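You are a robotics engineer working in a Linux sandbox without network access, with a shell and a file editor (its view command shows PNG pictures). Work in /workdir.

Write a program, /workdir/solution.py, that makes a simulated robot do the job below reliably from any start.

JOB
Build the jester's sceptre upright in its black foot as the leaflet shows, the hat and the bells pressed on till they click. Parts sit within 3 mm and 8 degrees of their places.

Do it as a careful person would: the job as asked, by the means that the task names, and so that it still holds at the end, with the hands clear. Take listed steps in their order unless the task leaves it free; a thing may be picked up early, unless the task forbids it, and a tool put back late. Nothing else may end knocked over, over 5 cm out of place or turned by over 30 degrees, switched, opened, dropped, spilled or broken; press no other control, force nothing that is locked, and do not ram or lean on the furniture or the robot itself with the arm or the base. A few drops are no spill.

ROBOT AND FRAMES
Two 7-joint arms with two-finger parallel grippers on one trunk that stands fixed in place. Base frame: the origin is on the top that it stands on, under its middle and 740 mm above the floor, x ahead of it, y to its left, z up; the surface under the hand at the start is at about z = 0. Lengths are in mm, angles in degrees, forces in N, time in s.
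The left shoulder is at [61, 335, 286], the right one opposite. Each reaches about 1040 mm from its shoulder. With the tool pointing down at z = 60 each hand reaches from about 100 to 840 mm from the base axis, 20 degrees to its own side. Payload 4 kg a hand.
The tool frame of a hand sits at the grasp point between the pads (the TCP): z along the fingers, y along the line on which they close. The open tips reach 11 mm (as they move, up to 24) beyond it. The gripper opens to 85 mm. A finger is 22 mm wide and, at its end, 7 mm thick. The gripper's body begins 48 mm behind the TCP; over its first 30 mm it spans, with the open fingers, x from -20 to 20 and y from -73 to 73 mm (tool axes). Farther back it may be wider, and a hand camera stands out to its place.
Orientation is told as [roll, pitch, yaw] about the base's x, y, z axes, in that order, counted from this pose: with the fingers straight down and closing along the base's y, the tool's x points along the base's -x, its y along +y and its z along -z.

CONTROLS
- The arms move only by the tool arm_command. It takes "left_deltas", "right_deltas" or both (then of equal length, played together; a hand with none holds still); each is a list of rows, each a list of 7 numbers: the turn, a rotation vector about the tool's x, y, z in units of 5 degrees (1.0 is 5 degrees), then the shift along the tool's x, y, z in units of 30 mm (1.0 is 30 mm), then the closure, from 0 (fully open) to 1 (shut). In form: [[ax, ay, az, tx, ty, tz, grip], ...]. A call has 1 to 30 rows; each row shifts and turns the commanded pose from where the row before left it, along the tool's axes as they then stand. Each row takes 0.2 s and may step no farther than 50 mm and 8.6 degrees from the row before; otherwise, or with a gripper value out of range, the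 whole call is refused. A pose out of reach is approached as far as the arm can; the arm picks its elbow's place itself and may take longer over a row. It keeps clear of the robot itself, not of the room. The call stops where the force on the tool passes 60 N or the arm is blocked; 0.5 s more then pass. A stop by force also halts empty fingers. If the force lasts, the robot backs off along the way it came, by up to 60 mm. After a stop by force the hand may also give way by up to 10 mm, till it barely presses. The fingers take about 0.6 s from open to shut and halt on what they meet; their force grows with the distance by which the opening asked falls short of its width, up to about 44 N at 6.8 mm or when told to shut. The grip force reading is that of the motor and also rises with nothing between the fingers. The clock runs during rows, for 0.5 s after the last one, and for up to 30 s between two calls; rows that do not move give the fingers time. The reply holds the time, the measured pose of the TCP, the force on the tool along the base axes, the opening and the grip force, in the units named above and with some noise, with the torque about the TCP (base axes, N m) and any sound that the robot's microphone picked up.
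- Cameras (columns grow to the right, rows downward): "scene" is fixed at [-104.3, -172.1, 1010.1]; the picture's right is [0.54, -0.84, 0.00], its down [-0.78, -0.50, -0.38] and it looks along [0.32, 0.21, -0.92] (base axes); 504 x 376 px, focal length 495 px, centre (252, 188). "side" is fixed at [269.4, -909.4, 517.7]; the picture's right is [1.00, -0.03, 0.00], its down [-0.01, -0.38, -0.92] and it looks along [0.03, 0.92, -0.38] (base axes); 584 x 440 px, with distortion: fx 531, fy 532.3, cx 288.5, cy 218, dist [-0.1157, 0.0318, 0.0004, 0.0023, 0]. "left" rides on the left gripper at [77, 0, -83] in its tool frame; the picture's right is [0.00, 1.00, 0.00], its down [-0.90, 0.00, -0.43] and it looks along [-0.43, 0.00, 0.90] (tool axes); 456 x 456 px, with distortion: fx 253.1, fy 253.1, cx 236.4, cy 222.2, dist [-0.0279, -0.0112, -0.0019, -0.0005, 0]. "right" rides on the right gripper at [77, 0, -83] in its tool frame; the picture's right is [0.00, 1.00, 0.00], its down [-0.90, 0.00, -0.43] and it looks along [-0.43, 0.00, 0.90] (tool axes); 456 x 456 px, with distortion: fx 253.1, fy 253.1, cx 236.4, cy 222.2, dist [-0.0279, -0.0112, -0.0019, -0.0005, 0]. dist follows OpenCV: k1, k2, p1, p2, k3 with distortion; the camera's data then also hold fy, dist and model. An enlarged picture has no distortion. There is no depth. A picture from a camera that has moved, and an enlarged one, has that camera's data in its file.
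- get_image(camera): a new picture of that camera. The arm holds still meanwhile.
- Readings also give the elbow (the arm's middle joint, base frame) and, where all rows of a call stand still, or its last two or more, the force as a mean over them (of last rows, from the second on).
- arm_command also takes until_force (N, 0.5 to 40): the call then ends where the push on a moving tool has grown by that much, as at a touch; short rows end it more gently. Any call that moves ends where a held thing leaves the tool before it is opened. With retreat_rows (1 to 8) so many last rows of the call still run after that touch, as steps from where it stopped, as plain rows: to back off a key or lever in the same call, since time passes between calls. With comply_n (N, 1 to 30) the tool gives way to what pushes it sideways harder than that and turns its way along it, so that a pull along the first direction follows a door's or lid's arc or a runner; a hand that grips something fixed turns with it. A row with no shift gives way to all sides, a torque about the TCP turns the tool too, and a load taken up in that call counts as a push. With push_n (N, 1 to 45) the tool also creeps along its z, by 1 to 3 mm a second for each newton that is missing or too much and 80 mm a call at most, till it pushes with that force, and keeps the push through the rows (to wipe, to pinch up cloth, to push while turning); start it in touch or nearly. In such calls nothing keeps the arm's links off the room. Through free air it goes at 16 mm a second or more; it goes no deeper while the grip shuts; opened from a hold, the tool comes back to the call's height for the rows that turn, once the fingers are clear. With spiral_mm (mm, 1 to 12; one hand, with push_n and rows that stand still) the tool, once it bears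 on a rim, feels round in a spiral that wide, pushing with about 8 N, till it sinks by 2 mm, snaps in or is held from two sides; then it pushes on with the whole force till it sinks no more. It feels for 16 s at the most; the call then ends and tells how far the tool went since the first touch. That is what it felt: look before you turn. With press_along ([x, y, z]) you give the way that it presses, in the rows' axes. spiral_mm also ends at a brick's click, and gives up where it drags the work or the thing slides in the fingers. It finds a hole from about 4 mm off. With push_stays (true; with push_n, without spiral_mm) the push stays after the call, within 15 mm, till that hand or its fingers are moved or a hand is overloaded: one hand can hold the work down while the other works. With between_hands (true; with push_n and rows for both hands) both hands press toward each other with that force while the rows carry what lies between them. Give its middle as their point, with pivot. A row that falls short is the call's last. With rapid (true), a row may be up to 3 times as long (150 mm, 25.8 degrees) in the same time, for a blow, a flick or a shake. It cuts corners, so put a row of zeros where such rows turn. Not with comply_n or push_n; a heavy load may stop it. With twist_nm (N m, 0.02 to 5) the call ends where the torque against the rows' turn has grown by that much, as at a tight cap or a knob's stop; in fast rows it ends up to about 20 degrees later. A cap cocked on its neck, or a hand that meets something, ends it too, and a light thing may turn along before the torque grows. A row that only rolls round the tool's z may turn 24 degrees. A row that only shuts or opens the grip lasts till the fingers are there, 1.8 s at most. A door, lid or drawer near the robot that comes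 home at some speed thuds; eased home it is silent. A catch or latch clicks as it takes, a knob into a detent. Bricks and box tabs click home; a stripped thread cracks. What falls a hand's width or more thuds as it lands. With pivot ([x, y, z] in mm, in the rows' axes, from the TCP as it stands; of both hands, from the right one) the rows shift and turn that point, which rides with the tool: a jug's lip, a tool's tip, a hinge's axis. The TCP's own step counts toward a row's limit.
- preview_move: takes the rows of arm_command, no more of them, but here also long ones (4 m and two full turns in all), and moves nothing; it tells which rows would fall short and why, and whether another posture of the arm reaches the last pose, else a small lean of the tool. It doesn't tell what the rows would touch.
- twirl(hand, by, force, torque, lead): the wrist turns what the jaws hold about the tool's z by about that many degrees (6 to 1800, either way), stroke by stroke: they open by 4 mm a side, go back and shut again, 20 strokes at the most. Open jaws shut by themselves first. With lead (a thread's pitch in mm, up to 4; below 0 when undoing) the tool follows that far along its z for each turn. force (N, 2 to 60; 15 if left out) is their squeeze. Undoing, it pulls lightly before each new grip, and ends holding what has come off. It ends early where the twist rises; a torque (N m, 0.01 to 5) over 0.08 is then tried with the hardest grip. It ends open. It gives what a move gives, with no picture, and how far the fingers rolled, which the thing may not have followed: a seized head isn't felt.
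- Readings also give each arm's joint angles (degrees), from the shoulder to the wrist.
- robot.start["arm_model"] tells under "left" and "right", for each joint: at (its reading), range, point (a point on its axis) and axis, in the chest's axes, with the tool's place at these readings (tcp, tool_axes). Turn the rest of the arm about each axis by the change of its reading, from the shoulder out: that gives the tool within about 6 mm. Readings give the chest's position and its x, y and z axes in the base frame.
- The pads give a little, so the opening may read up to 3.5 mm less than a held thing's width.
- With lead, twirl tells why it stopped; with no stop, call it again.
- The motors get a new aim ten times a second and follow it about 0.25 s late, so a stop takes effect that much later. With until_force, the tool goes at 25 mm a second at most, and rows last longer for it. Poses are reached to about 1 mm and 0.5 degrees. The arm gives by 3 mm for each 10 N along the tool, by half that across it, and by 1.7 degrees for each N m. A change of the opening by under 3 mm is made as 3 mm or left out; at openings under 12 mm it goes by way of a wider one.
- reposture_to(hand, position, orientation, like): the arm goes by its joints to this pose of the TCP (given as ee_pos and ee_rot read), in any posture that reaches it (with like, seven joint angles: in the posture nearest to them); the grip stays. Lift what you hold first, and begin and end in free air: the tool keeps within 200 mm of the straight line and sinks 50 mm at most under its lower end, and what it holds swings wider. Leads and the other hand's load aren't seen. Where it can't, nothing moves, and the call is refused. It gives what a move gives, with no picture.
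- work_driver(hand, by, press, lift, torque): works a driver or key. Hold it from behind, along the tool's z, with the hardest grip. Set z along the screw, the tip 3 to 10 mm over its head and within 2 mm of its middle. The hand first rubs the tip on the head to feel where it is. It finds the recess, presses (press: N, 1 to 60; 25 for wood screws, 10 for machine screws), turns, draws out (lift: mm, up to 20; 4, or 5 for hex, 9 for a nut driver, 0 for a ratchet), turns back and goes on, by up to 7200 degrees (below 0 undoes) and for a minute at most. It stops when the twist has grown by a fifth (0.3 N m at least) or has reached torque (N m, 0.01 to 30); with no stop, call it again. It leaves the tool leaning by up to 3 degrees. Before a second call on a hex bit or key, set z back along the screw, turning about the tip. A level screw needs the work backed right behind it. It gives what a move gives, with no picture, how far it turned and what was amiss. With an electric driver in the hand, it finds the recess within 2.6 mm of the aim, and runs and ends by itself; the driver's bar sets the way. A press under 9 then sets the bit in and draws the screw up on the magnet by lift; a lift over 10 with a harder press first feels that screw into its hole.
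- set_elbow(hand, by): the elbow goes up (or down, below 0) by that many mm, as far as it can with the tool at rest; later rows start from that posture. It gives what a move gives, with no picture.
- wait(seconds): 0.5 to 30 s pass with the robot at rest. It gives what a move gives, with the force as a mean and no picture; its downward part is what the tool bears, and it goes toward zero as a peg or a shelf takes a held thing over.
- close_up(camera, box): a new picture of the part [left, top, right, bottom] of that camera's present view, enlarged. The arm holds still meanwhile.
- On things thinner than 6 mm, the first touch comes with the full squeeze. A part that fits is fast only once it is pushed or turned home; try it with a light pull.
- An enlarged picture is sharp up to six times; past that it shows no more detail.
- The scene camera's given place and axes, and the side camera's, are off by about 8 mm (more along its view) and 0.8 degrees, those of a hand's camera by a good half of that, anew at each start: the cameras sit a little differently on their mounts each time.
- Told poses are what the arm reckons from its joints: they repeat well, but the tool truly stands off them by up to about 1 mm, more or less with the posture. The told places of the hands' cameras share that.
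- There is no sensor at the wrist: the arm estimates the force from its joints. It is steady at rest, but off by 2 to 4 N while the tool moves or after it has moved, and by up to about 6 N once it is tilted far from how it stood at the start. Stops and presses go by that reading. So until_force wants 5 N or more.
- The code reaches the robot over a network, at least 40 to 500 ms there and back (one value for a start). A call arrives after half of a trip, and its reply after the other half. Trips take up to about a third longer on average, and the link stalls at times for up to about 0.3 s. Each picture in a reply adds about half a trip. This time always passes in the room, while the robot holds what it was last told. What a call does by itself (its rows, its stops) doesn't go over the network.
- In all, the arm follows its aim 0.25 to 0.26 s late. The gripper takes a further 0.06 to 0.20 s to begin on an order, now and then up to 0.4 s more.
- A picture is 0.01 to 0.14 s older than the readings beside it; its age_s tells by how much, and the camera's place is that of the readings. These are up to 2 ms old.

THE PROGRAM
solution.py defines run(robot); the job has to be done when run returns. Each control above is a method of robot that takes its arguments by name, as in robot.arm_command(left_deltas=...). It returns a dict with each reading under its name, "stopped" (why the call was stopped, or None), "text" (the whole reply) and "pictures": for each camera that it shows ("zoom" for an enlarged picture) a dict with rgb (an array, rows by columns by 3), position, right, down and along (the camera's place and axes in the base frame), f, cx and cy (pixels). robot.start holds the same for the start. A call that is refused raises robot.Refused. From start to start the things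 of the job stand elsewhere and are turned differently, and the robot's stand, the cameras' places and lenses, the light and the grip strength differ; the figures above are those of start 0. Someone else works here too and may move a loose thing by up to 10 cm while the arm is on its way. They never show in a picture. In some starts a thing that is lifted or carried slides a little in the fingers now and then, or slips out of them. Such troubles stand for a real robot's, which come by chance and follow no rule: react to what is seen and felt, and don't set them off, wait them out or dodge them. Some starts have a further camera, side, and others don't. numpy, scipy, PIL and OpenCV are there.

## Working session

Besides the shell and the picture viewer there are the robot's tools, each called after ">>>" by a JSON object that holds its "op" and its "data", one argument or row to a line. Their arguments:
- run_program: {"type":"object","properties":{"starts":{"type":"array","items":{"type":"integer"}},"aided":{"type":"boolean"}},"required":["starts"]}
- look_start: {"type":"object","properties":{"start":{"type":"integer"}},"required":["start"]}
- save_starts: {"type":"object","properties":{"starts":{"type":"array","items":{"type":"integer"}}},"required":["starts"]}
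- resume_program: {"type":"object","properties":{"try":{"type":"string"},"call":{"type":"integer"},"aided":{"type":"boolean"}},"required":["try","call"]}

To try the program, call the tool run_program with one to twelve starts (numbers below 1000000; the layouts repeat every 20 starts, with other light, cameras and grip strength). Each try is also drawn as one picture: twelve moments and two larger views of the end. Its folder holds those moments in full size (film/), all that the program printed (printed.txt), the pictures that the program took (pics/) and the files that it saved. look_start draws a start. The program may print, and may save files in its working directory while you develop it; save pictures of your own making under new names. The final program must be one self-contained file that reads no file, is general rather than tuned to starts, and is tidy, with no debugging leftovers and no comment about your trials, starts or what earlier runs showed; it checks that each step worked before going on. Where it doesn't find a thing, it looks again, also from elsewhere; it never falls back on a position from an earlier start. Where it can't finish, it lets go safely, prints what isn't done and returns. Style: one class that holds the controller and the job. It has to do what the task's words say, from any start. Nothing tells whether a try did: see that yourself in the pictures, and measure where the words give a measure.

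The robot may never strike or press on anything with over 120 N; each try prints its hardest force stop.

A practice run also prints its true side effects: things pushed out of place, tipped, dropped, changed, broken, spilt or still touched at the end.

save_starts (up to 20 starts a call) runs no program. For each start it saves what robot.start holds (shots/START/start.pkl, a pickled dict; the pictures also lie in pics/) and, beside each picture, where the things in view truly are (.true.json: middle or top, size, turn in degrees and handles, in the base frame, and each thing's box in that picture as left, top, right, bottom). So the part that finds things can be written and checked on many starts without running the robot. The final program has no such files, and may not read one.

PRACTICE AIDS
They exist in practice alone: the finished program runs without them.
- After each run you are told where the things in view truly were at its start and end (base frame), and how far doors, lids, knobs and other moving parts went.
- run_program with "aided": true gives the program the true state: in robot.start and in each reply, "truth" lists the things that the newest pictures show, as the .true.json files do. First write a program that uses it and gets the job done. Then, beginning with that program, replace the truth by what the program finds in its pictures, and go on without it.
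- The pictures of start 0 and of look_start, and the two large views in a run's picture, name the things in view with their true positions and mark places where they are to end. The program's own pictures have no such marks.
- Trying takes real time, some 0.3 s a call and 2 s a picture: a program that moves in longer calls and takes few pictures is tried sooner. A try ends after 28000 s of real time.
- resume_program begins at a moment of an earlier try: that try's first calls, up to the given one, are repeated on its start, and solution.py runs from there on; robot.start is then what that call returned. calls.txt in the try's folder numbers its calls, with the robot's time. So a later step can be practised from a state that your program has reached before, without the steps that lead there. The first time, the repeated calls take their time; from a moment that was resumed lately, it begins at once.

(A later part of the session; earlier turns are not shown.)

```bash
cd /workdir && ls && wc -l src/*.py solution.py
```

```text
pics
runs
shots
solution.py
src
src_v1
src_v2
src_v3
src_v4
src_v5
src_v6
src_v7
src_v8
start0
tmp
tools
   141 src/a_head.py
   206 src/b_shapes.py
   333 src/c_motion.py
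   219 src/d_vision.py
   205 src/e_find.py
   427 src/f_job.py
    69 src/x_collect.py
  1531 solution.py
  3131 total
```

```bash
cd /workdir && cat src/f_job.py
```

```text
    # ---- Choosing how to hold a part ----

    def grips(self, name, pose):
        """Tool poses that take the part where it rests, each with a cost."""
        part = SHAPES[name]
        reach, middle = finger_reach(part.width), apply(pose, part.middle)
        if name == "stick":
            return [(upright(apply(pose, 172 * UP), yaw) @ DOWN, 0) for yaw in yaw_of(pose) + np.arange(0, 360, 90)]
        if name == "hat" and tilt_of(pose) > 45:
            side = np.sign(pose[2, 0])
            return [(pose @ frame(6.5 * UP, (0, side * (90 - slant), 0)) @ upright((reach - 6) * UP, yaw) @ DOWN,
                     abs(slant - 10) / 2) for slant in (-23, -10, 0, 10, 20) for yaw in (0, 180)]
        step = 180 if name == "hat" else 45 if name in RUFFS else 15
        lowest = middle[2] - part.middle[2] + {"head": 7, "hat": 3}.get(name, 1.6)
        if name in RUFFS and name not in self.built:
            lowest -= np.clip(lowest - BOARD_TOP - 3, 0, 5.5)
        grips, span = [], self.opening(name) / 2 + 8
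        for yaw, lean in product(yaw_of(pose) + 90 + np.arange(0, 360, step), (0, 8, -8, 16, -16, 24, -24)):
            aside = np.clip(-lean / 3.5, -6, 6) * (name != "hat")
            cosine, sine, _ = heading(abs(lean))
            depth = (middle[2] - lowest - (10 - abs(aside)) * sine) / cosine
            grip = upright(middle, yaw) @ frame(turn=(0, lean, 0)) @ frame((aside, 0, reach - depth)) @ DOWN
            tips = apply(grip, [*product((-10, 10), (-span, 0, span), [reach])])
            if np.all(tips[:, 2] > self.floor(tips)):
                grips.append((grip, 2.5 * abs(lean)))
        return grips

    def seat(self, name):
        """Where the part belongs."""
        if name == "stick":
            return upright(apply(self.places["foot"], SOCKET_FLOOR * UP), yaw_of(self.places["foot"]))
        if name in BELLS:
            peg = PEGS[sum(bell in self.built for bell in BELLS)]
            return upright(apply(self.places["hat"], peg))
        return upright(apply(self.places["stick"], SEATS[name] * UP), yaw_of(self.places["foot"]))

    @staticmethod
    def opening(name):
        return 30.0 if name == "stick" else SHAPES[name].width + 11.0

    def clearing(self, name):
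        """The roomiest place on the board to set a round part's middle down."""
        spots, balls = self.ground(self.board - (40, 0, 0), (30, 220), 20), self.obstacles("right", [name])
        room = (length(spots[:, None, :2] - balls[:, :2]) - balls[:, 3]).min(1)
        return upright(spots[room.argmax()] + SHAPES[name].size / 2 * UP)

    @staticmethod
    def righted(name, pose, grip):
        """A round part about the origin, rolled toward upright as far as the hand can lean with this grip."""
        axis, hole = grip[:3, 1], pose[:3, 2]
        angle = np.degrees(np.arctan2(axis @ np.cross(hole, UP), hole[2]))
        return frame(turn=np.clip(angle, -60, 60) * axis) @ moved(pose, -apply(pose, SHAPES[name].middle))

    def plan(self, name, hands=HANDS):
        """The easiest hand, grip and turn that bring a part onto the sceptre or, if it lies over, nearer upright."""
        pose, gap = self.places[name], self.opening(name)
        lying = name in ROUND and tilt_of(pose) > 30
        seat = self.clearing(name) if lying else self.seat(name)
        plans = []
        for hand in hands:
            balls = self.obstacles(hand, [name])
            grips = [(grip, cost + 4 * max(9 - room, 0) + 200 * abs(grip[:3, 1] @ pose[:3, 2]))
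                     for grip, cost in self.grips(name, pose)
                     if (room := self.hand_room(grip, gap, balls)) > 0.5
                     and self.hand_room(grip @ frame(-50 * UP), gap, balls) > 3]
            if not grips:
                continue
            costs = [cost for _, cost in grips] + self.strain(hand, [grip for grip, _ in grips])
            costs += 6 * (hand != self.at_work) + 15 * len(self.setbacks[hand])
            costs += max(length(pose[:3, 3] - self.stand(hand)) - 520, 0) / 8
            balls = self.obstacles(hand, [name] if lying else [name, *set(self.built) - set(BELLS)])
            options = []
            for index in np.argsort(costs)[:24 if lying or name in ("head", "hat", *RUFFS) else 4]:
                grip = grips[index][0]
                roll = self.righted(name, pose, grip) if lying else np.eye(4)
                for turn, cost in self.turns(name, pose, grip):
                    end = seat @ upright(yaw=turn) @ roll
                    goal = end @ inverse(pose) @ grip
                    room = self.hand_room(goal, gap, balls)
                    if room > 3:
                        cost += costs[index] + 3 * max(18 - room, 0) + length(turn_of(goal @ inverse(grip))) / 40
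                        options.append(SimpleNamespace(cost=cost, hand=hand, grip=grip, goal=goal, turn=turn,
                                                       lying=lying, rest=end if lying else pose))
            strains = self.strain(hand, [moved(option.goal, 50 * UP) for option in options]) if options else []
            plans += [(option.cost + strain, option) for option, strain in zip(options, strains)]
        cost, best = min(plans, key=lambda plan: plan[0], default=(np.inf, None))
        if cost > 300:
            raise RuntimeError(f"no hand can take the {name} where it is")
        return best

    @staticmethod
    def turns(name, pose, grip):
        """The turns about its hole with which a part may go on, each with a cost."""
        if name in BEADS + BELLS or (name not in RUFFS and tilt_of(pose) > 30):
            turns = wrap(np.arange(0, 360, 15) - yaw_of(inverse(pose) @ grip @ DOWN))
            return [(turn, abs(turn) / 15 * (name == "hat")) for turn in turns]
        return [(turn, 60 * (turn != 0)) for turn in range(0, 360, 45 if name in RUFFS else 360)]

    # ---- Taking a part ----

    def take(self, name):
        """Finds the part, also if it has been moved meanwhile, stands it up if need be, grips it and lifts it."""
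        hands = HANDS
        for _ in range(8):
            plan = self.plan(name, hands)
            hand, before = plan.hand, self.places[name]
            self.set_jaws(hand, self.opening(name))
            if not self.examine(hand, name, plan.grip):
                if self.places.get(name, before) is before:
                    self.survey(hand, [name])
                hands = HANDS
                continue
            plan, hands = self.plan(name, hands), HANDS
            if plan.hand != hand:
                hands = [plan.hand]
                continue
            self.travel(hand, plan.grip @ frame((-70 if name == "stick" else -55) * UP))
            pose = self.places[name]
            close = self.picture_of(hand, name, pose)
            seen, score = self.align(name, pose, [close], (1.5, 1.5, 0, 0, 0, 0), 3)
            if score > 0.35 and length((seen - pose)[:3, 3]) < 2.5:
                self.grip(name, plan)
                if not plan.lying:
                    return
                self.put_back()
        raise RuntimeError(f"the {name} cannot be made out")

    def grip(self, name, plan):
        hand, start = plan.hand, self.aim[plan.hand]
        if not self.slide(hand, plan.grip, 5, until_force=8):
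            self.slide(hand, start)
            self.setbacks[hand].append(plan.grip)
            raise RuntimeError(f"the fingers touched something beside the {name}")
        self.settle(hand, plan.grip)
        self.set_jaws(hand, 0)
        if abs(self.gap(hand) - SHAPES[name].width) > 3.5:
            self.set_jaws(hand, self.opening(name))
            self.slide(hand, start)
            raise RuntimeError(f"the fingers missed the {name}")
        self.held = SimpleNamespace(name=name, hand=hand, turn=plan.turn, rest=plan.rest,
                                    grasp=inverse(self.tool(hand)) @ self.places[name])
        self.slide(hand, moved(self.aim[hand], 60 * UP), 7)

    def has_lost_part(self):
        return self.gap(self.held.hand) < 0.6 * SHAPES[self.held.name].width

    def measure_grasp(self):
        """Checks that the part is still in the fingers and measures anew how it sits there."""
        held = self.held
        if self.has_lost_part():
            raise RuntimeError(f"the {held.name} slipped out of the fingers")
        name = "handle" if held.name == "stick" else held.name
        view = self.picture_of(held.hand, name, self.tool(held.hand) @ held.grasp, 8)
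        keyed = name in ("hat", *RUFFS)
        pose, score = self.align_turned(name, view.tool @ held.grasp, fan(24 * keyed), [view],
                                        (2, 0.7, 2.5, 3, 3, 6 * keyed), 6, view.tool[:3, :3])
        if score < 0.4:
            raise RuntimeError(f"the {held.name} sits askew in the fingers")
        if held.name == "stick":
            found, score = self.align_turned("tenon", pose, fan(24, 12), [view], (0.3, 0.3, 0, 0, 0, 6), 0)
            pose = found if score > 0.55 else pose
        held.grasp = inverse(view.tool) @ pose

    # ---- Putting it on ----

    def measure_sceptre(self, hand, name, like):
        """Measures from above the socket, the stick's tip or the hat, whichever takes this part."""
        base = "foot" if name == "stick" else "hat" if name in BELLS else "stick"
        seen, away, span, play = {"foot": ("foot", 290, 55, (3, 3, 0, 0, 0, 2)),
                                  "stick": ("tip", 150, 20, (4, 4, 0, 0, 0, 0)),
                                  "hat": ("hat", 205, 50, (3, 3, 1, 1, 1, 4))}[base]
        pose = self.places[base]
        for aside in np.array([(0, 0, 0), (30, 0, 20), (-15, -25, 20)]):
            self.look_at(hand, apply(pose, SHAPES[seen].middle), away * UP + aside, span, like)
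            view = self.picture_of(hand, seen, pose, 8)
            found, score = self.align_turned(seen, pose, fan(6 * (base == "hat")), [view], play, 7)
            if score > 0.35:
                if base == "stick":
                    root = self.seat("stick")
                    found = root @ frame(turn=swing_to(apply(inverse(root) @ found, SHAPES["tip"].middle)))
                self.places[base] = found
                return
        raise RuntimeError(f"the {base} is not where it was")

    def mount(self, name):
        """Carries the held part over its place and sets it on; one that slips out there may be on as well."""
        held = self.held
        self.measure_grasp()
        goal = self.seat(name) @ upright(yaw=held.turn) @ inverse(held.grasp)
        self.measure_sceptre(held.hand, name, goal if tilt_of(goal @ DOWN) < 45 else None)
        seat = self.seat(name) @ upright(yaw=held.turn)
        try:
            self.insert(seat)
        except RuntimeError as trouble:
            if not self.has_lost_part():
                raise
            print(f"Trouble: {trouble}")
            self.let_go(seat, max(self.way_in()[0] - self.height_over(seat), 0))
        self.built.append(name)

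    def height_over(self, seat):
        return (inverse(seat) @ self.tool(self.held.hand) @ self.held.grasp)[2, 3]

    def way_in(self):
        """Heights over its seat at which the held part first meets it, is let go, and counts as on."""
        name = self.held.name
        if name == "stick":
            return FOOT_HEIGHT - SOCKET_FLOOR, -1.5, 4
        if name in BELLS:
            return PEG_LENGTH, 0, PEG_LENGTH - 2.3
        mouth = STICK_LENGTH - SEATS[name]
        if name == "hat":
            return mouth, 3, 7
        tips = finger_reach(SHAPES[name].width) + 1.5
        lowest = max(max(mouth - PALM_DEPTH, tips) - self.held.grasp[2, 3], 0.3)
        return mouth, lowest, lowest + 10

    def insert(self, seat):
        """Lowers the held part onto a seat, feeling round for the way in where it is blocked, and lets go."""
        held, hand = self.held, self.held.hand
        mouth = height = self.way_in()[0]

        def tool_at(over, aside=(0, 0, 0)):
            return moved(seat @ frame(over * UP), aside) @ inverse(held.grasp)

        self.clicked = False
        self.travel(hand, tool_at(mouth + 20))
        self.measure_grasp()
        self.slide(hand, tool_at(mouth + 8), 5, until_force=8)
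        self.measure_grasp()
        ahead = yaw_of(self.aim[hand] @ DOWN)
        for aside in (*np.zeros((2, 3)), *1.3 * heading(ahead + np.array([0, 180, 90, 270])),
                      *2.4 * heading(ahead + np.arange(0, 360, 45))):
            self.slide(hand, tool_at(height + 3.5, aside), 5)
            self.settle(hand, tool_at(height + 3.5, aside))
            self.slide(hand, tool_at(self.way_in()[1], aside), np.clip(mouth / 12, 1.2, 3), until_force=6)
            self.measure_grasp()
            height = self.height_over(seat)
            if height < self.way_in()[2] or self.clicked:
                self.let_go(seat, mouth - height)
                return
            self.slide(hand, moved(self.aim[hand], 3.5 * UP), 5)
        self.slide(hand, tool_at(mouth + 25), 5)
        raise RuntimeError(f"the {held.name} does not go on")

    def let_go(self, pose, depth):
        """Opens the fingers on a part that now rests in this pose, and draws them clear of it."""
        name, hand = self.held.name, self.held.hand
        self.set_jaws(hand, self.opening(name))
        self.held, self.places[name] = None, pose
        if tilt_of(self.aim[hand] @ DOWN) > 45:
            self.slide(hand, self.aim[hand] @ frame(-55 * UP), 10)
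        else:
            self.slide(hand, moved(self.aim[hand], (depth + (60 if name == "hat" else 35)) * UP), 10)

    def inspect(self, name):
        """Checks by colour and outline that a part sits on the sceptre; gives how far it is turned off."""
        hand, pose = self.at_work or "right", self.places[name]
        keyed, marks = name in ("head", "hat", *RUFFS), [mark for mark in MARKS[name] if mark[1] > 0]
        top = apply(self.places["stick"], STICK_LENGTH * UP)
        for away in [None] * (name not in ("head", "hat")) + [(0, 0, 205), (70, 0, 190), (0, -70, 190)]:
            if away:
                self.look_at(hand, top, np.array(away), 50)
            view = self.picture_of(hand, name, pose)
            if name not in self.finished and self.likeness(view, self.colours(view), marks, pose) < 0.3:
                continue
            turns = fan(21 * keyed)
            if name == "head":
                centred, _ = self.align(name, pose, [view], (2, 2, 0, 0, 0, 0), 4)
                turns = [wrap(yaw_of(self.find_face([centred], [view])) - yaw_of(pose))]
            found, score = self.align_turned(name, pose, turns, [view], (1, 1, 1.5, 1, 1, 6 * keyed), 4)
            if score > 0.4 and length((found - pose)[:3, 3]) < 4.5:
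                self.places[name] = found if keyed else pose
                return keyed * wrap(yaw_of(found) - yaw_of(self.places["foot"]), 45 if name in RUFFS else 360)
        if name not in self.finished:
            self.note_missing(name)
        raise RuntimeError(f"the {name} is not seen on the sceptre")

    def note_missing(self, name):
        """Counts a part as fallen off the sceptre, to be looked for anew."""
        self.built.remove(name)
        self.upset.add(name)
        del self.places[name]

    def turn_back(self, name, angle):
        """Grips a part on the stick once more and turns it back by this angle."""
        hand, pose = self.at_work, self.places[name]
        self.set_jaws(hand, self.opening(name))
        grips, costs = zip(*self.grips(name, pose @ upright(yaw=-angle / 2)))
        costs = costs + length(turn_of(np.array(grips) @ inverse(self.aim[hand]))) / 10
        midway = self.easiest(hand, grips, costs, 3, self.built)
        first, last = (turned(midway, side * angle / 2 * pose[:3, 2], pose[:3, 3]) for side in (1, -1))
        depth = STICK_LENGTH - SEATS[name]
        self.travel(hand, moved(first, (depth + (60 if name == "hat" else 25)) * UP))
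        start = self.aim[hand]
        if self.slide(hand, first, 5, until_force=8):
            self.settle(hand, first)
            self.set_jaws(hand, 0)
            self.slide(hand, moved(first, 2 * UP))
            self.slide(hand, moved(last, 2 * UP))
            self.set_jaws(hand, self.opening(name))
            self.places[name] = pose @ upright(yaw=-angle)
        self.slide(hand, moved(self.aim[hand], (start - self.aim[hand])[2, 3] * UP), 10)

    def straighten(self, names):
        """Checks parts that lie on one another and turns them, the lowest first, as the leaflet shows them."""
        for turns_left in range(7, -1, -1):
            askew = [(name, angle) for name in names if abs(angle := self.inspect(name)) > 2.5]
            if not askew or not turns_left or self.clicked:
                break
            name, angle = askew[0]
            self.turn_back(name, np.clip(angle, -70, 70))
        for name, angle in askew:
            if abs(angle) > 7:
                raise RuntimeError(f"the {name} is turned off by {angle:.0f} degrees")

    def press(self, name):
        """Sets the fingertips on the hat's band or on a bell and presses it home."""
        hand, pose, felt = self.at_work, self.places[name], True
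        gap, top, step = (22, 18, 180) if name == "hat" else (0, 15.4, 15)
        self.set_jaws(hand, gap)
        point = apply(pose, top * UP) + (finger_reach(gap) + 45) * UP
        poses = np.array([upright(point, yaw_of(pose) + 90 + yaw) @ DOWN for yaw in range(0, 360, step)])
        above = self.easiest(hand, poses, length(turn_of(poses @ inverse(self.aim[hand]))) / 10, 3)
        start = moved(above, -40 * UP)
        self.travel(hand, above)
        if self.slide(hand, start, 5, until_force=8):
            self.settle(hand, start)
            felt = self.push_till_click(hand, start, finger_reach(gap) * UP)
        self.slide(hand, above, 10)
        if not felt:
            self.note_missing(name)
            raise RuntimeError(f"the fingertips feel no {name} on the sceptre")

    def push_till_click(self, hand, start, tip):
        """Pushes down harder and harder, keeping the yielding tool upright, in place and free of side load.

        False if the fingertips sank past the part's top without meeting it.
        """
        idle, felt = self.force(hand), True
        self.slide(hand, moved(start, -10 * UP), 1.5, until_force=5)
        aim = self.aim[hand]
        while not self.clicked:
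            push, drift = self.force(hand) - idle, apply(self.tool(hand), tip) - apply(start, tip)
            if drift[2] < -11:
                felt = push[2] > 10
                break
            aim = turned(aim, turn_of(start @ inverse(self.tool(hand))), apply(aim, tip))
            aim = moved(aim, (0.12 * push - 0.5 * drift) * (1, 1, 0) - 2 * UP)
            if push[2] > HARDEST_PRESS or length(drift[:2]) > 6 or not self.play(hand, [aim]):
                break
            self.aim[hand] = aim
        self.slide(hand, start, 5)
        return felt

    # ---- The job ----

    def add(self, name):
        """Does one step of the leaflet, or what is left of it."""
        if name not in self.built:
            if name not in self.places:
                self.survey(self.at_work or "right", [name])
            self.take(name)
            self.mount(name)
        self.straighten(RUFFS if name == "pink ruff" else [name])
        if name in ("hat", *BELLS) and not self.clicked:
            self.press(name)
            self.inspect(name)
            if not self.clicked:
                raise RuntimeError(f"the {name} did not click")
        self.finished.append(name)

    def put_back(self):
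        """Empties the hand: its part goes to its resting place or, should that fail, to a free one next time."""
        held = self.held
        if held is None:
            return
        self.upset.add(held.name)
        self.note(self.robot.wait(seconds=1))
        if self.has_lost_part():
            self.held = None
            del self.places[held.name]
            self.set_jaws(held.hand, self.opening(held.name))
        elif held.name == "stick":
            self.insert(held.rest)
        else:
            rest = held.rest
            held.rest = moved(rest, (self.clearing(held.name) - rest)[:3, 3] * (1, 1, 0))
            self.travel(held.hand, moved(rest, 25 * UP) @ inverse(held.grasp))
            self.slide(held.hand, moved(self.aim[held.hand], -34 * UP), 2, until_force=6)
            self.let_go(rest, 25)

    def persist(self, step, *arguments):
        """Does a step, beginning anew with empty hands where it goes wrong; False if it never works."""
        self.setbacks = {hand: [] for hand in HANDS}
        for _ in range(ATTEMPTS):
            try:
                self.put_back()
                step(*arguments)
                return True
            except (RuntimeError, self.robot.Refused) as trouble:
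                print(f"Trouble: {trouble}")
        return False

    def get_ready(self):
        for hand in HANDS:
            self.park(hand)
        self.find_foot("right")
        self.survey("right", ["stick"])
        for hand in HANDS:
            self.calibrate(hand)
        self.survey("right", ORDER)

    def draw_back(self):
        if self.at_work:
            self.park(self.at_work)

    def build(self):
        done = self.persist(self.get_ready) and all(self.persist(self.add, name) for name in ORDER)
        clear = self.persist(self.draw_back)
        left_over = [name for name in ORDER if name not in self.finished] + ["clearing the hands"] * (not clear)
        print("The sceptre is built." if done and clear else "Not done: " + ", ".join(left_over))


def run(robot):
    SceptreBuilder(robot).build()
```

```bash
cd /workdir && cat src/a_head.py src/e_find.py
```

```text
"""Builds the jester's sceptre in its foot.

The hand cameras are calibrated on the foot. Each part is then found by its colour,
measured by its outline, gripped, measured again in the fingers, set on and checked
by sight; the hat and the bells are pressed until their click is heard.

Lengths are in mm and angles in degrees. Poses are 4 x 4 matrices in the base
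frame. A part's frame sits at the middle of its underside with z along its hole
and is unturned when the part stands as the leaflet shows it: the face toward
the robot, the purple horn to the left.
"""
from contextlib import suppress
from itertools import product
from types import SimpleNamespace

import cv2
import numpy as np
from scipy import ndimage, optimize
from scipy.spatial.transform import Rotation

HANDS = ("left", "right")
BEADS = ("green bead", "yellow bead", "red bead")
RUFFS = ("lilac ruff", "pink ruff")
BELLS = ("bell 1", "bell 2", "bell 3")
ROUND = (*BEADS, "head", *BELLS)
ORDER = ("stick", *BEADS, *RUFFS, "head", "hat", *BELLS)
UP = np.array([0.0, 0.0, 1.0])
DOWN = np.diag([-1.0, 1.0, -1.0, 1.0])

BOARD_TOP = 11.0
BOARD_HALF = np.array([120.0, 290.0])
OPEN = 85.0
PALM_DEPTH = 45.0
TRAVEL_HEIGHT = 325.0
READY = np.array([40.0, 15, 0, 95, 0, 70, 0])
ATTEMPTS = 6
HARDEST_PRESS = 50.0

# A tint is log(red / green) + i log(blue / green); a hue is its angle, tolerance and least strength.
WOOD = 0.21 - 0.27j
HUES = {"red": (0, 12, 0.5), "pink": (25, 13, 0.45), "purple": (60, 21, 0.3),
        "green": (212, 32, 0.3), "gold": (283, 16, 0.62)}


def frame(position=(0, 0, 0), turn=(0, 0, 0)):
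    """The pose with this position and rotation vector."""
    pose = np.eye(4)
    pose[:3, :3] = cv2.Rodrigues(np.radians(np.asarray(turn, float)))[0]
    pose[:3, 3] = position
    return pose


def upright(position=(0, 0, 0), yaw=0.0):
    return frame(position, (0, 0, yaw))


def moved(pose, shift):
    return frame(shift) @ pose


def turned(pose, turn, pivot):
    return frame(pivot, turn) @ moved(pose, -np.asarray(pivot))


def inverse(pose):
    return np.linalg.inv(pose)


def apply(pose, points):
    return np.asarray(points, float) @ pose[:3, :3].T + pose[:3, 3]


def turn_of(pose):
    return Rotation.from_matrix(pose[..., :3, :3]).as_rotvec(degrees=True)


def length(vectors):
    return np.linalg.norm(vectors, axis=-1)


def unit(vectors):
    return vectors / np.maximum(length(vectors), 1e-9)[..., None]


def wrap(angle, period=360.0):
    return (angle + period / 2) % period - period / 2


def fan(span, step=3):
    """Evenly spaced angles to either side of zero."""
    return range(-span, span + 1, step)


def heading(angle):
    """Level unit vectors at these bearings."""
    angle = np.radians(angle)
    return np.stack([np.cos(angle), np.sin(angle), np.zeros_like(angle)], -1)


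def bearing(vector):
    return np.degrees(np.arctan2(vector[..., 1], vector[..., 0]))


def swing_to(axis):
    """The shortest turn that takes the vertical to this axis."""
    angle = np.degrees(np.arctan2(length(axis[:2]), axis[2]))
    return heading(bearing(axis) + 90) * angle


def tilt_of(pose):
    return length(swing_to(pose[:3, 2]))


def yaw_of(pose):
    return bearing((frame(turn=-swing_to(pose[:3, 2])) @ pose)[:3, 0])


def tints(rgb):
    """Each pixel's tint, and the logarithm of its blue as a measure of its brightness."""
    red, green, blue = cv2.split(np.log(cv2.GaussianBlur(np.float32(rgb), (0, 0), 0.8) + 6))
    return red - green + 1j * (blue - green), blue


def finger_reach(gap):
    """How far the fingertips stand beyond the TCP at this opening."""
    return np.interp(gap, [0, 26, 44, 58, 72, OPEN], [24.7, 24.6, 22.9, 20.4, 16.4, 11.5])


def gripper_boxes(gap):
    """Boxes round the fingers, the body and the cameras: (low, high) in the tool frame."""
    tip, side = finger_reach(gap), gap / 2
    finger = [[(-11, side, tip - 7), (11, side + 7.5, tip)],
              [(-11, side, tip - 38), (11, side + 16, tip - 7)],
              [(-19, side, tip - 60), (19, side + 31, tip - 36)],
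              [(-20, side, -90), (20, max(66, side + 31), tip - 58)]]
    mirrored = [[(a[0], -b[1], a[2]), (b[0], -a[1], b[2])] for a, b in finger]
    body = [[(-20, -45, -78), (20, 45, -48)], [(-42, -42, -300), (42, 42, -78)],
            [(40, -20, -130), (107, 20, -75)], [(0, -46, -168), (85, 46, -135)]]
    return np.array(finger + mirrored + body, float)



    # ---- Finding the parts by their colours ----

    def balanced(self, view):
        """The picture without its camera's cast: the tint under which its pictures show most grey and wood."""
        tint, votes = tints(view.rgb)[0].ravel(), self.cast_votes[view.camera]
        grey, wood = (np.histogram2d(cast.real, cast.imag, len(votes), [(-0.505, 0.505)] * 2)[0]
                      for cast in (tint, tint - WOOD))
        votes += ndimage.gaussian_filter(grey, 2.5) * ndimage.gaussian_filter(wood, 2.5)
        red, blue = np.array(np.unravel_index(votes.argmax(), votes.shape)) / 100 - 0.5
        return view.rgb / np.exp([red, 0, blue])

    def colours(self, view):
        """A mask for each colour, with the board's wood as the measure of tint and brightness."""
        if view.colours is None:
            tint, blue = tints(self.balanced(view))
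            wood = np.abs(tint - WOOD) < 0.14
            if wood.mean() > 0.05:
                tint += WOOD - np.median(tint[wood].real) - 1j * np.median(tint[wood].imag)
            light = blue - np.median(blue[wood] if wood.any() else blue)
            hue, strength = np.angle(tint, deg=True), np.abs(tint)
            view.colours = {name: (np.abs(wrap(hue - angle)) < tolerance) & (strength > least)
                            for name, (angle, tolerance, least) in HUES.items()}
            view.colours.update(wood=np.abs(tint - WOOD) < 0.17, white=(strength < 0.19) & (light > 0.2),
                                black=(strength < 0.2) & (light < 0.2))
        return view.colours

    def unclaimed(self, view, name):
        """The picture's colour masks without what other known parts cover."""
        free = np.ones(view.rgb.shape[:2], np.uint8)
        for other in self.places.keys() - {name, "stand"}:
            balls = self.balls(other, self.places[other])
            depths = np.maximum(apply(inverse(self.eye(view)), balls[:, :3])[:, 2], 50)
            for pixel, radius in zip(self.project(view, balls[:, :3]), (balls[:, 3] + 2) * view.focal[0] / depths):
                cv2.circle(free, (int(pixel[0]), int(pixel[1])), int(radius), 0, -1)
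        return {colour: free * mask for colour, mask in self.colours(view).items()}

    def sample(self, view, mask, points):
        return ndimage.map_coordinates(mask, self.project(view, points).T[::-1], order=0).T

    def likeness(self, view, masks, marks, pose, shifts=np.zeros((1, 3))):
        """How well a part's colour marks agree with the picture, for each shift of its pose."""
        return sum(weight * self.sample(view, masks[colour], apply(pose, points) + shifts[:, None]).mean(1)
                   for colour, weight, points in marks)

    def floor(self, points):
        """The height of the board or the table under these points."""
        return BOARD_TOP * np.all(np.abs(points - self.board)[..., :2] < BOARD_HALF + 4, -1)

    def ground(self, middle, half, step=3.0):
        """A grid of points on the board and on the table round it."""
        x, y = np.meshgrid(*(np.arange(at - far, at + far, step) for at, far in zip(middle, half)))
        points = np.c_[x.ravel(), y.ravel(), np.full(x.size, BOARD_TOP)]
        if self.board is None:
            return points
        points[:, 2] = self.floor(points)
        return points[points[:, 0] < self.board[0] + BOARD_HALF[0] + 45]

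    def overlooks(self, view, points):
        """Which points the picture shows from steeply enough above."""
        rays = self.eye(view)[:3, 3] - points
        return self.in_sight(view, points, 10) & (length(rays[..., :2]) < 0.85 * rays[..., 2])

    def locate(self, name, view, ground):
        """Where on this ground the view shows the part; None if it doesn't."""
        best, highest, marks, masks = None, 0.95, MARKS[name], self.unclaimed(view, name)
        spots = ground[self.overlooks(view, ground + marks[0][2].mean(0))]
        spots = spots[self.likeness(view, masks, marks[:1], resting_poses(name)[0][0], spots) > 0.3 * marks[0][1]]
        for poses in resting_poses(name) if len(spots) else ():
            scores = np.array([self.likeness(view, masks, marks, pose, spots) for pose in poses])
            for _ in range(3):
                turn, index = np.unravel_index(scores.argmax(), scores.shape)
                score, near = scores[turn, index], length(spots - spots[index]) < 25
                if score < (0.75 if name == "foot" else 0.45):
                    break
                middle = spots[near & (scores[turn] > score - 0.05)].mean(0)
                pose, found = self.align_turned(
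                    name, moved(poses[turn], middle), fan(18 * (name in RUFFS), 9),
                    [view], (4, 4, 0, 0, 0, 6 * (name in ("hat", *RUFFS))), 5)
                if score + found > highest:
                    best, highest = pose, score + found
                scores[:, near] = 0
        return best

    def take_stock(self, view, names=MARKS):
        """Brings the loose parts' places up to date with the view; one that fell may be far out on the table."""
        for name in (name for name in names if name != "foot" and name not in self.built):
            pose = self.places.pop(name, None)
            if pose is None or (self.overlooks(view, self.balls(name, pose)[:, :3]).all()
                                and self.likeness(view, self.unclaimed(view, name), MARKS[name], pose) < 0.6):
                aside, margin = ((-100, 100, 0), (160, 230)) if name in self.upset else (0, (150, 60))
                pose = self.locate(name, view, self.ground(self.board + aside, BOARD_HALF + margin))
            if pose is not None:
                self.places[name] = pose
                if name == "stick":
                    self.places["stand"] = upright((*pose[:2, 3], BOARD_TOP))

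    def find_foot(self, hand):
        """Looks over the table ahead for the foot, on whose board everything lies."""
        for x, y in product((280, 400), (-60, -220, 120)):
            point = np.array([x, y, BOARD_TOP])
            self.look_at(hand, point, 410 * UP, 170)
            foot = self.locate("foot", self.picture(hand), self.ground(point, (260, 330), 5))
            if foot is not None:
                self.places["foot"] = foot
                self.board = apply(foot, (45, 0, -BOARD_TOP))
                return
        raise RuntimeError("the foot is nowhere to be seen")

    def survey(self, hand, wanted):
        """Looks over board and table, from one place after another, until these parts have been seen afresh."""
        for name in wanted:
            self.places.pop(name, None)
        for x, y in ((0, -140), (0, 140), (60, 0), (-90, -200), (-90, 200), (-120, 0), (60, -220), (60, 220),
                     (0, 380), (-230, 120), (-230, -120), (-60, -350), (-130, 500), (80, 500)):
            point = self.board + (x, y, BOARD_TOP)
            try:
                self.look_at(hand, point, 390 * UP, 170)
            except RuntimeError:
                continue
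            self.take_stock(self.close_up(hand, point, 200), MARKS if self.calibrated else wanted)
            if self.places.keys() >= set(wanted):
                return
        raise RuntimeError("not found: " + ", ".join(name for name in wanted if name not in self.places))

    # ---- Measuring a loose part ----

    def find_face(self, poses, views):
        """The head's pose, among these and their turns about its hole, whose mask lies as the views show it."""
        around, up = np.meshgrid(np.arange(-180, 180, 2), np.arange(2, 34, 2))
        (_, brow), (corner, top), (cheek, _) = MASK
        mask = up < np.interp(abs(around), (0, corner), (brow, top))
        mask &= abs(around) < np.interp(up, (0, top), (cheek, corner))
        level, rise, _ = np.moveaxis(heading(up), -1, 0)[..., None]
        normals = level * heading(around + 180) + rise * UP
        scores = np.zeros((len(poses), 180))
        for (index, pose), view in product(enumerate(poses), views):
            points = apply(pose, 21.8 * normals + 19 * UP)
            facing = ((normals @ pose[:3, :3].T) * unit(self.eye(view)[:3, 3] - points)).sum(-1) > 0.1
            purple = self.sample(view, self.colours(view)["purple"], points)
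            votes = (purple - 0.4) * facing * self.in_sight(view, points)
            scores[index] += [(np.roll(mask, step, 1) * votes).sum() for step in range(180)]
        index, step = np.unravel_index(scores.argmax(), scores.shape)
        return poses[index] @ upright(yaw=2 * step)

    def find_hole(self, name, middle, views):
        """The pose of a round part about this middle that lays its rims on the edges in the views."""
        part, rise = SHAPES[name], np.linspace(0 if name in BEADS else -1, 1, 4000)[:, None]
        axes = heading(137.508 * np.arange(len(rise))) * np.sqrt(1 - rise ** 2) + rise * UP
        turns = Rotation.from_rotvec([-swing_to(axis) for axis in axes], degrees=True).as_matrix()
        rims = part.edges[part.edges[:, 5] == 0]
        points, tangents, scores = middle + (rims[:, :3] - part.middle) @ turns, rims[:, 3:] @ turns, 0
        for view in views:
            pixels = self.project(view, points)
            normals = unit(self.project(view, points + 0.1 * tangents) - pixels)[..., ::-1] * (1, -1)
            facing = unit(points - middle) @ unit(self.eye(view)[:3, 3] - middle) > 0.35
            scores += ((self.agreement(view, pixels, normals) - 0.22) * facing).sum(1)
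        return frame(middle, swing_to(axes[np.argmax(scores)])) @ frame(-part.middle)

    def examine_all_round(self, hand, name, pose, view):
        """Fits a part that may lie any way round to this view and more from the sides."""
        views, middle = [view], apply(pose, SHAPES[name].middle)
        for side in bearing(middle - self.stand(hand)) + np.array([90, 180, 270, 0]):
            with suppress(RuntimeError):
                self.look_at(hand, middle, 150 * UP + 120 * heading(side), 20)
                views.append(self.picture_of(hand, name, pose))
        if name in ROUND:
            for _ in range(2):
                pose, _ = self.align(f"ball of {name}", pose, views, (5, 5, 6, 0, 0, 0), 9)
            middle = apply(pose, SHAPES[name].middle)
            pose = self.find_hole(name, middle, views)
            if name == "head":
                pose = self.find_face([pose, turned(pose, 180 * pose[:3, 0], middle)], views)
            pose, _ = self.align(name, pose, views, (1, 1, 1, 3, 3, 3), 0)
        else:
            for leans in (20, 10):
                starts = [pose] + [turned(pose, lean, middle) for lean in leans * heading(np.arange(0, 360, 60))]
                pose, _ = self.align_from(name, starts, views, (5, 5, 6, 9, 9, 6), 9)
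        return self.align(name, pose, [view], (1.5, 1.5, 0.3, 0, 0, 0), 2)

    def examine(self, hand, name, like=None):
        """Measures a loose part from above; False if it is no longer there."""
        pose, part = self.places[name], SHAPES[name]
        point = apply(pose, STICK_LENGTH * UP if name == "stick" else part.middle)
        self.look_at(hand, point, {"stick": 135, "hat": 230}.get(name, 185) * UP, 55 if name == "hat" else 30, like)
        self.take_stock(self.picture(hand))
        if name not in self.places or length(apply(self.places[name], part.middle) - apply(pose, part.middle)) > 25:
            return False
        pose = self.places[name]
        view = self.picture_of(hand, name, pose)
        if name == "hat":
            pose = self.locate(name, view, self.ground(pose[:3, 3], (25, 25), 2))
            if pose is None:
                return False
        rise, lean = (5, 1) if name in RUFFS else (0.7, 0) if name in ROUND else (0.7, 2)
        play = (4, 4, rise, lean, lean, 6 * (name in ("hat", *RUFFS)))
        turns = fan(21 if name in RUFFS else 6 if name == "hat" and tilt_of(pose) < 45 else 0)
        pose, score = self.align_turned(name, pose, turns, [view], play, 6)
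        if name == "head":
            pose, score = self.align(name, self.find_face([pose], [view]), [view], (1, 1, 0.5, 1, 1, 3), 1)
        if name != "stick" and (name in self.upset or score < 0.6):
            pose, score = self.examine_all_round(hand, name, pose, view)
        if score > 0.35:
            self.places[name] = pose
        return score > 0.35
```

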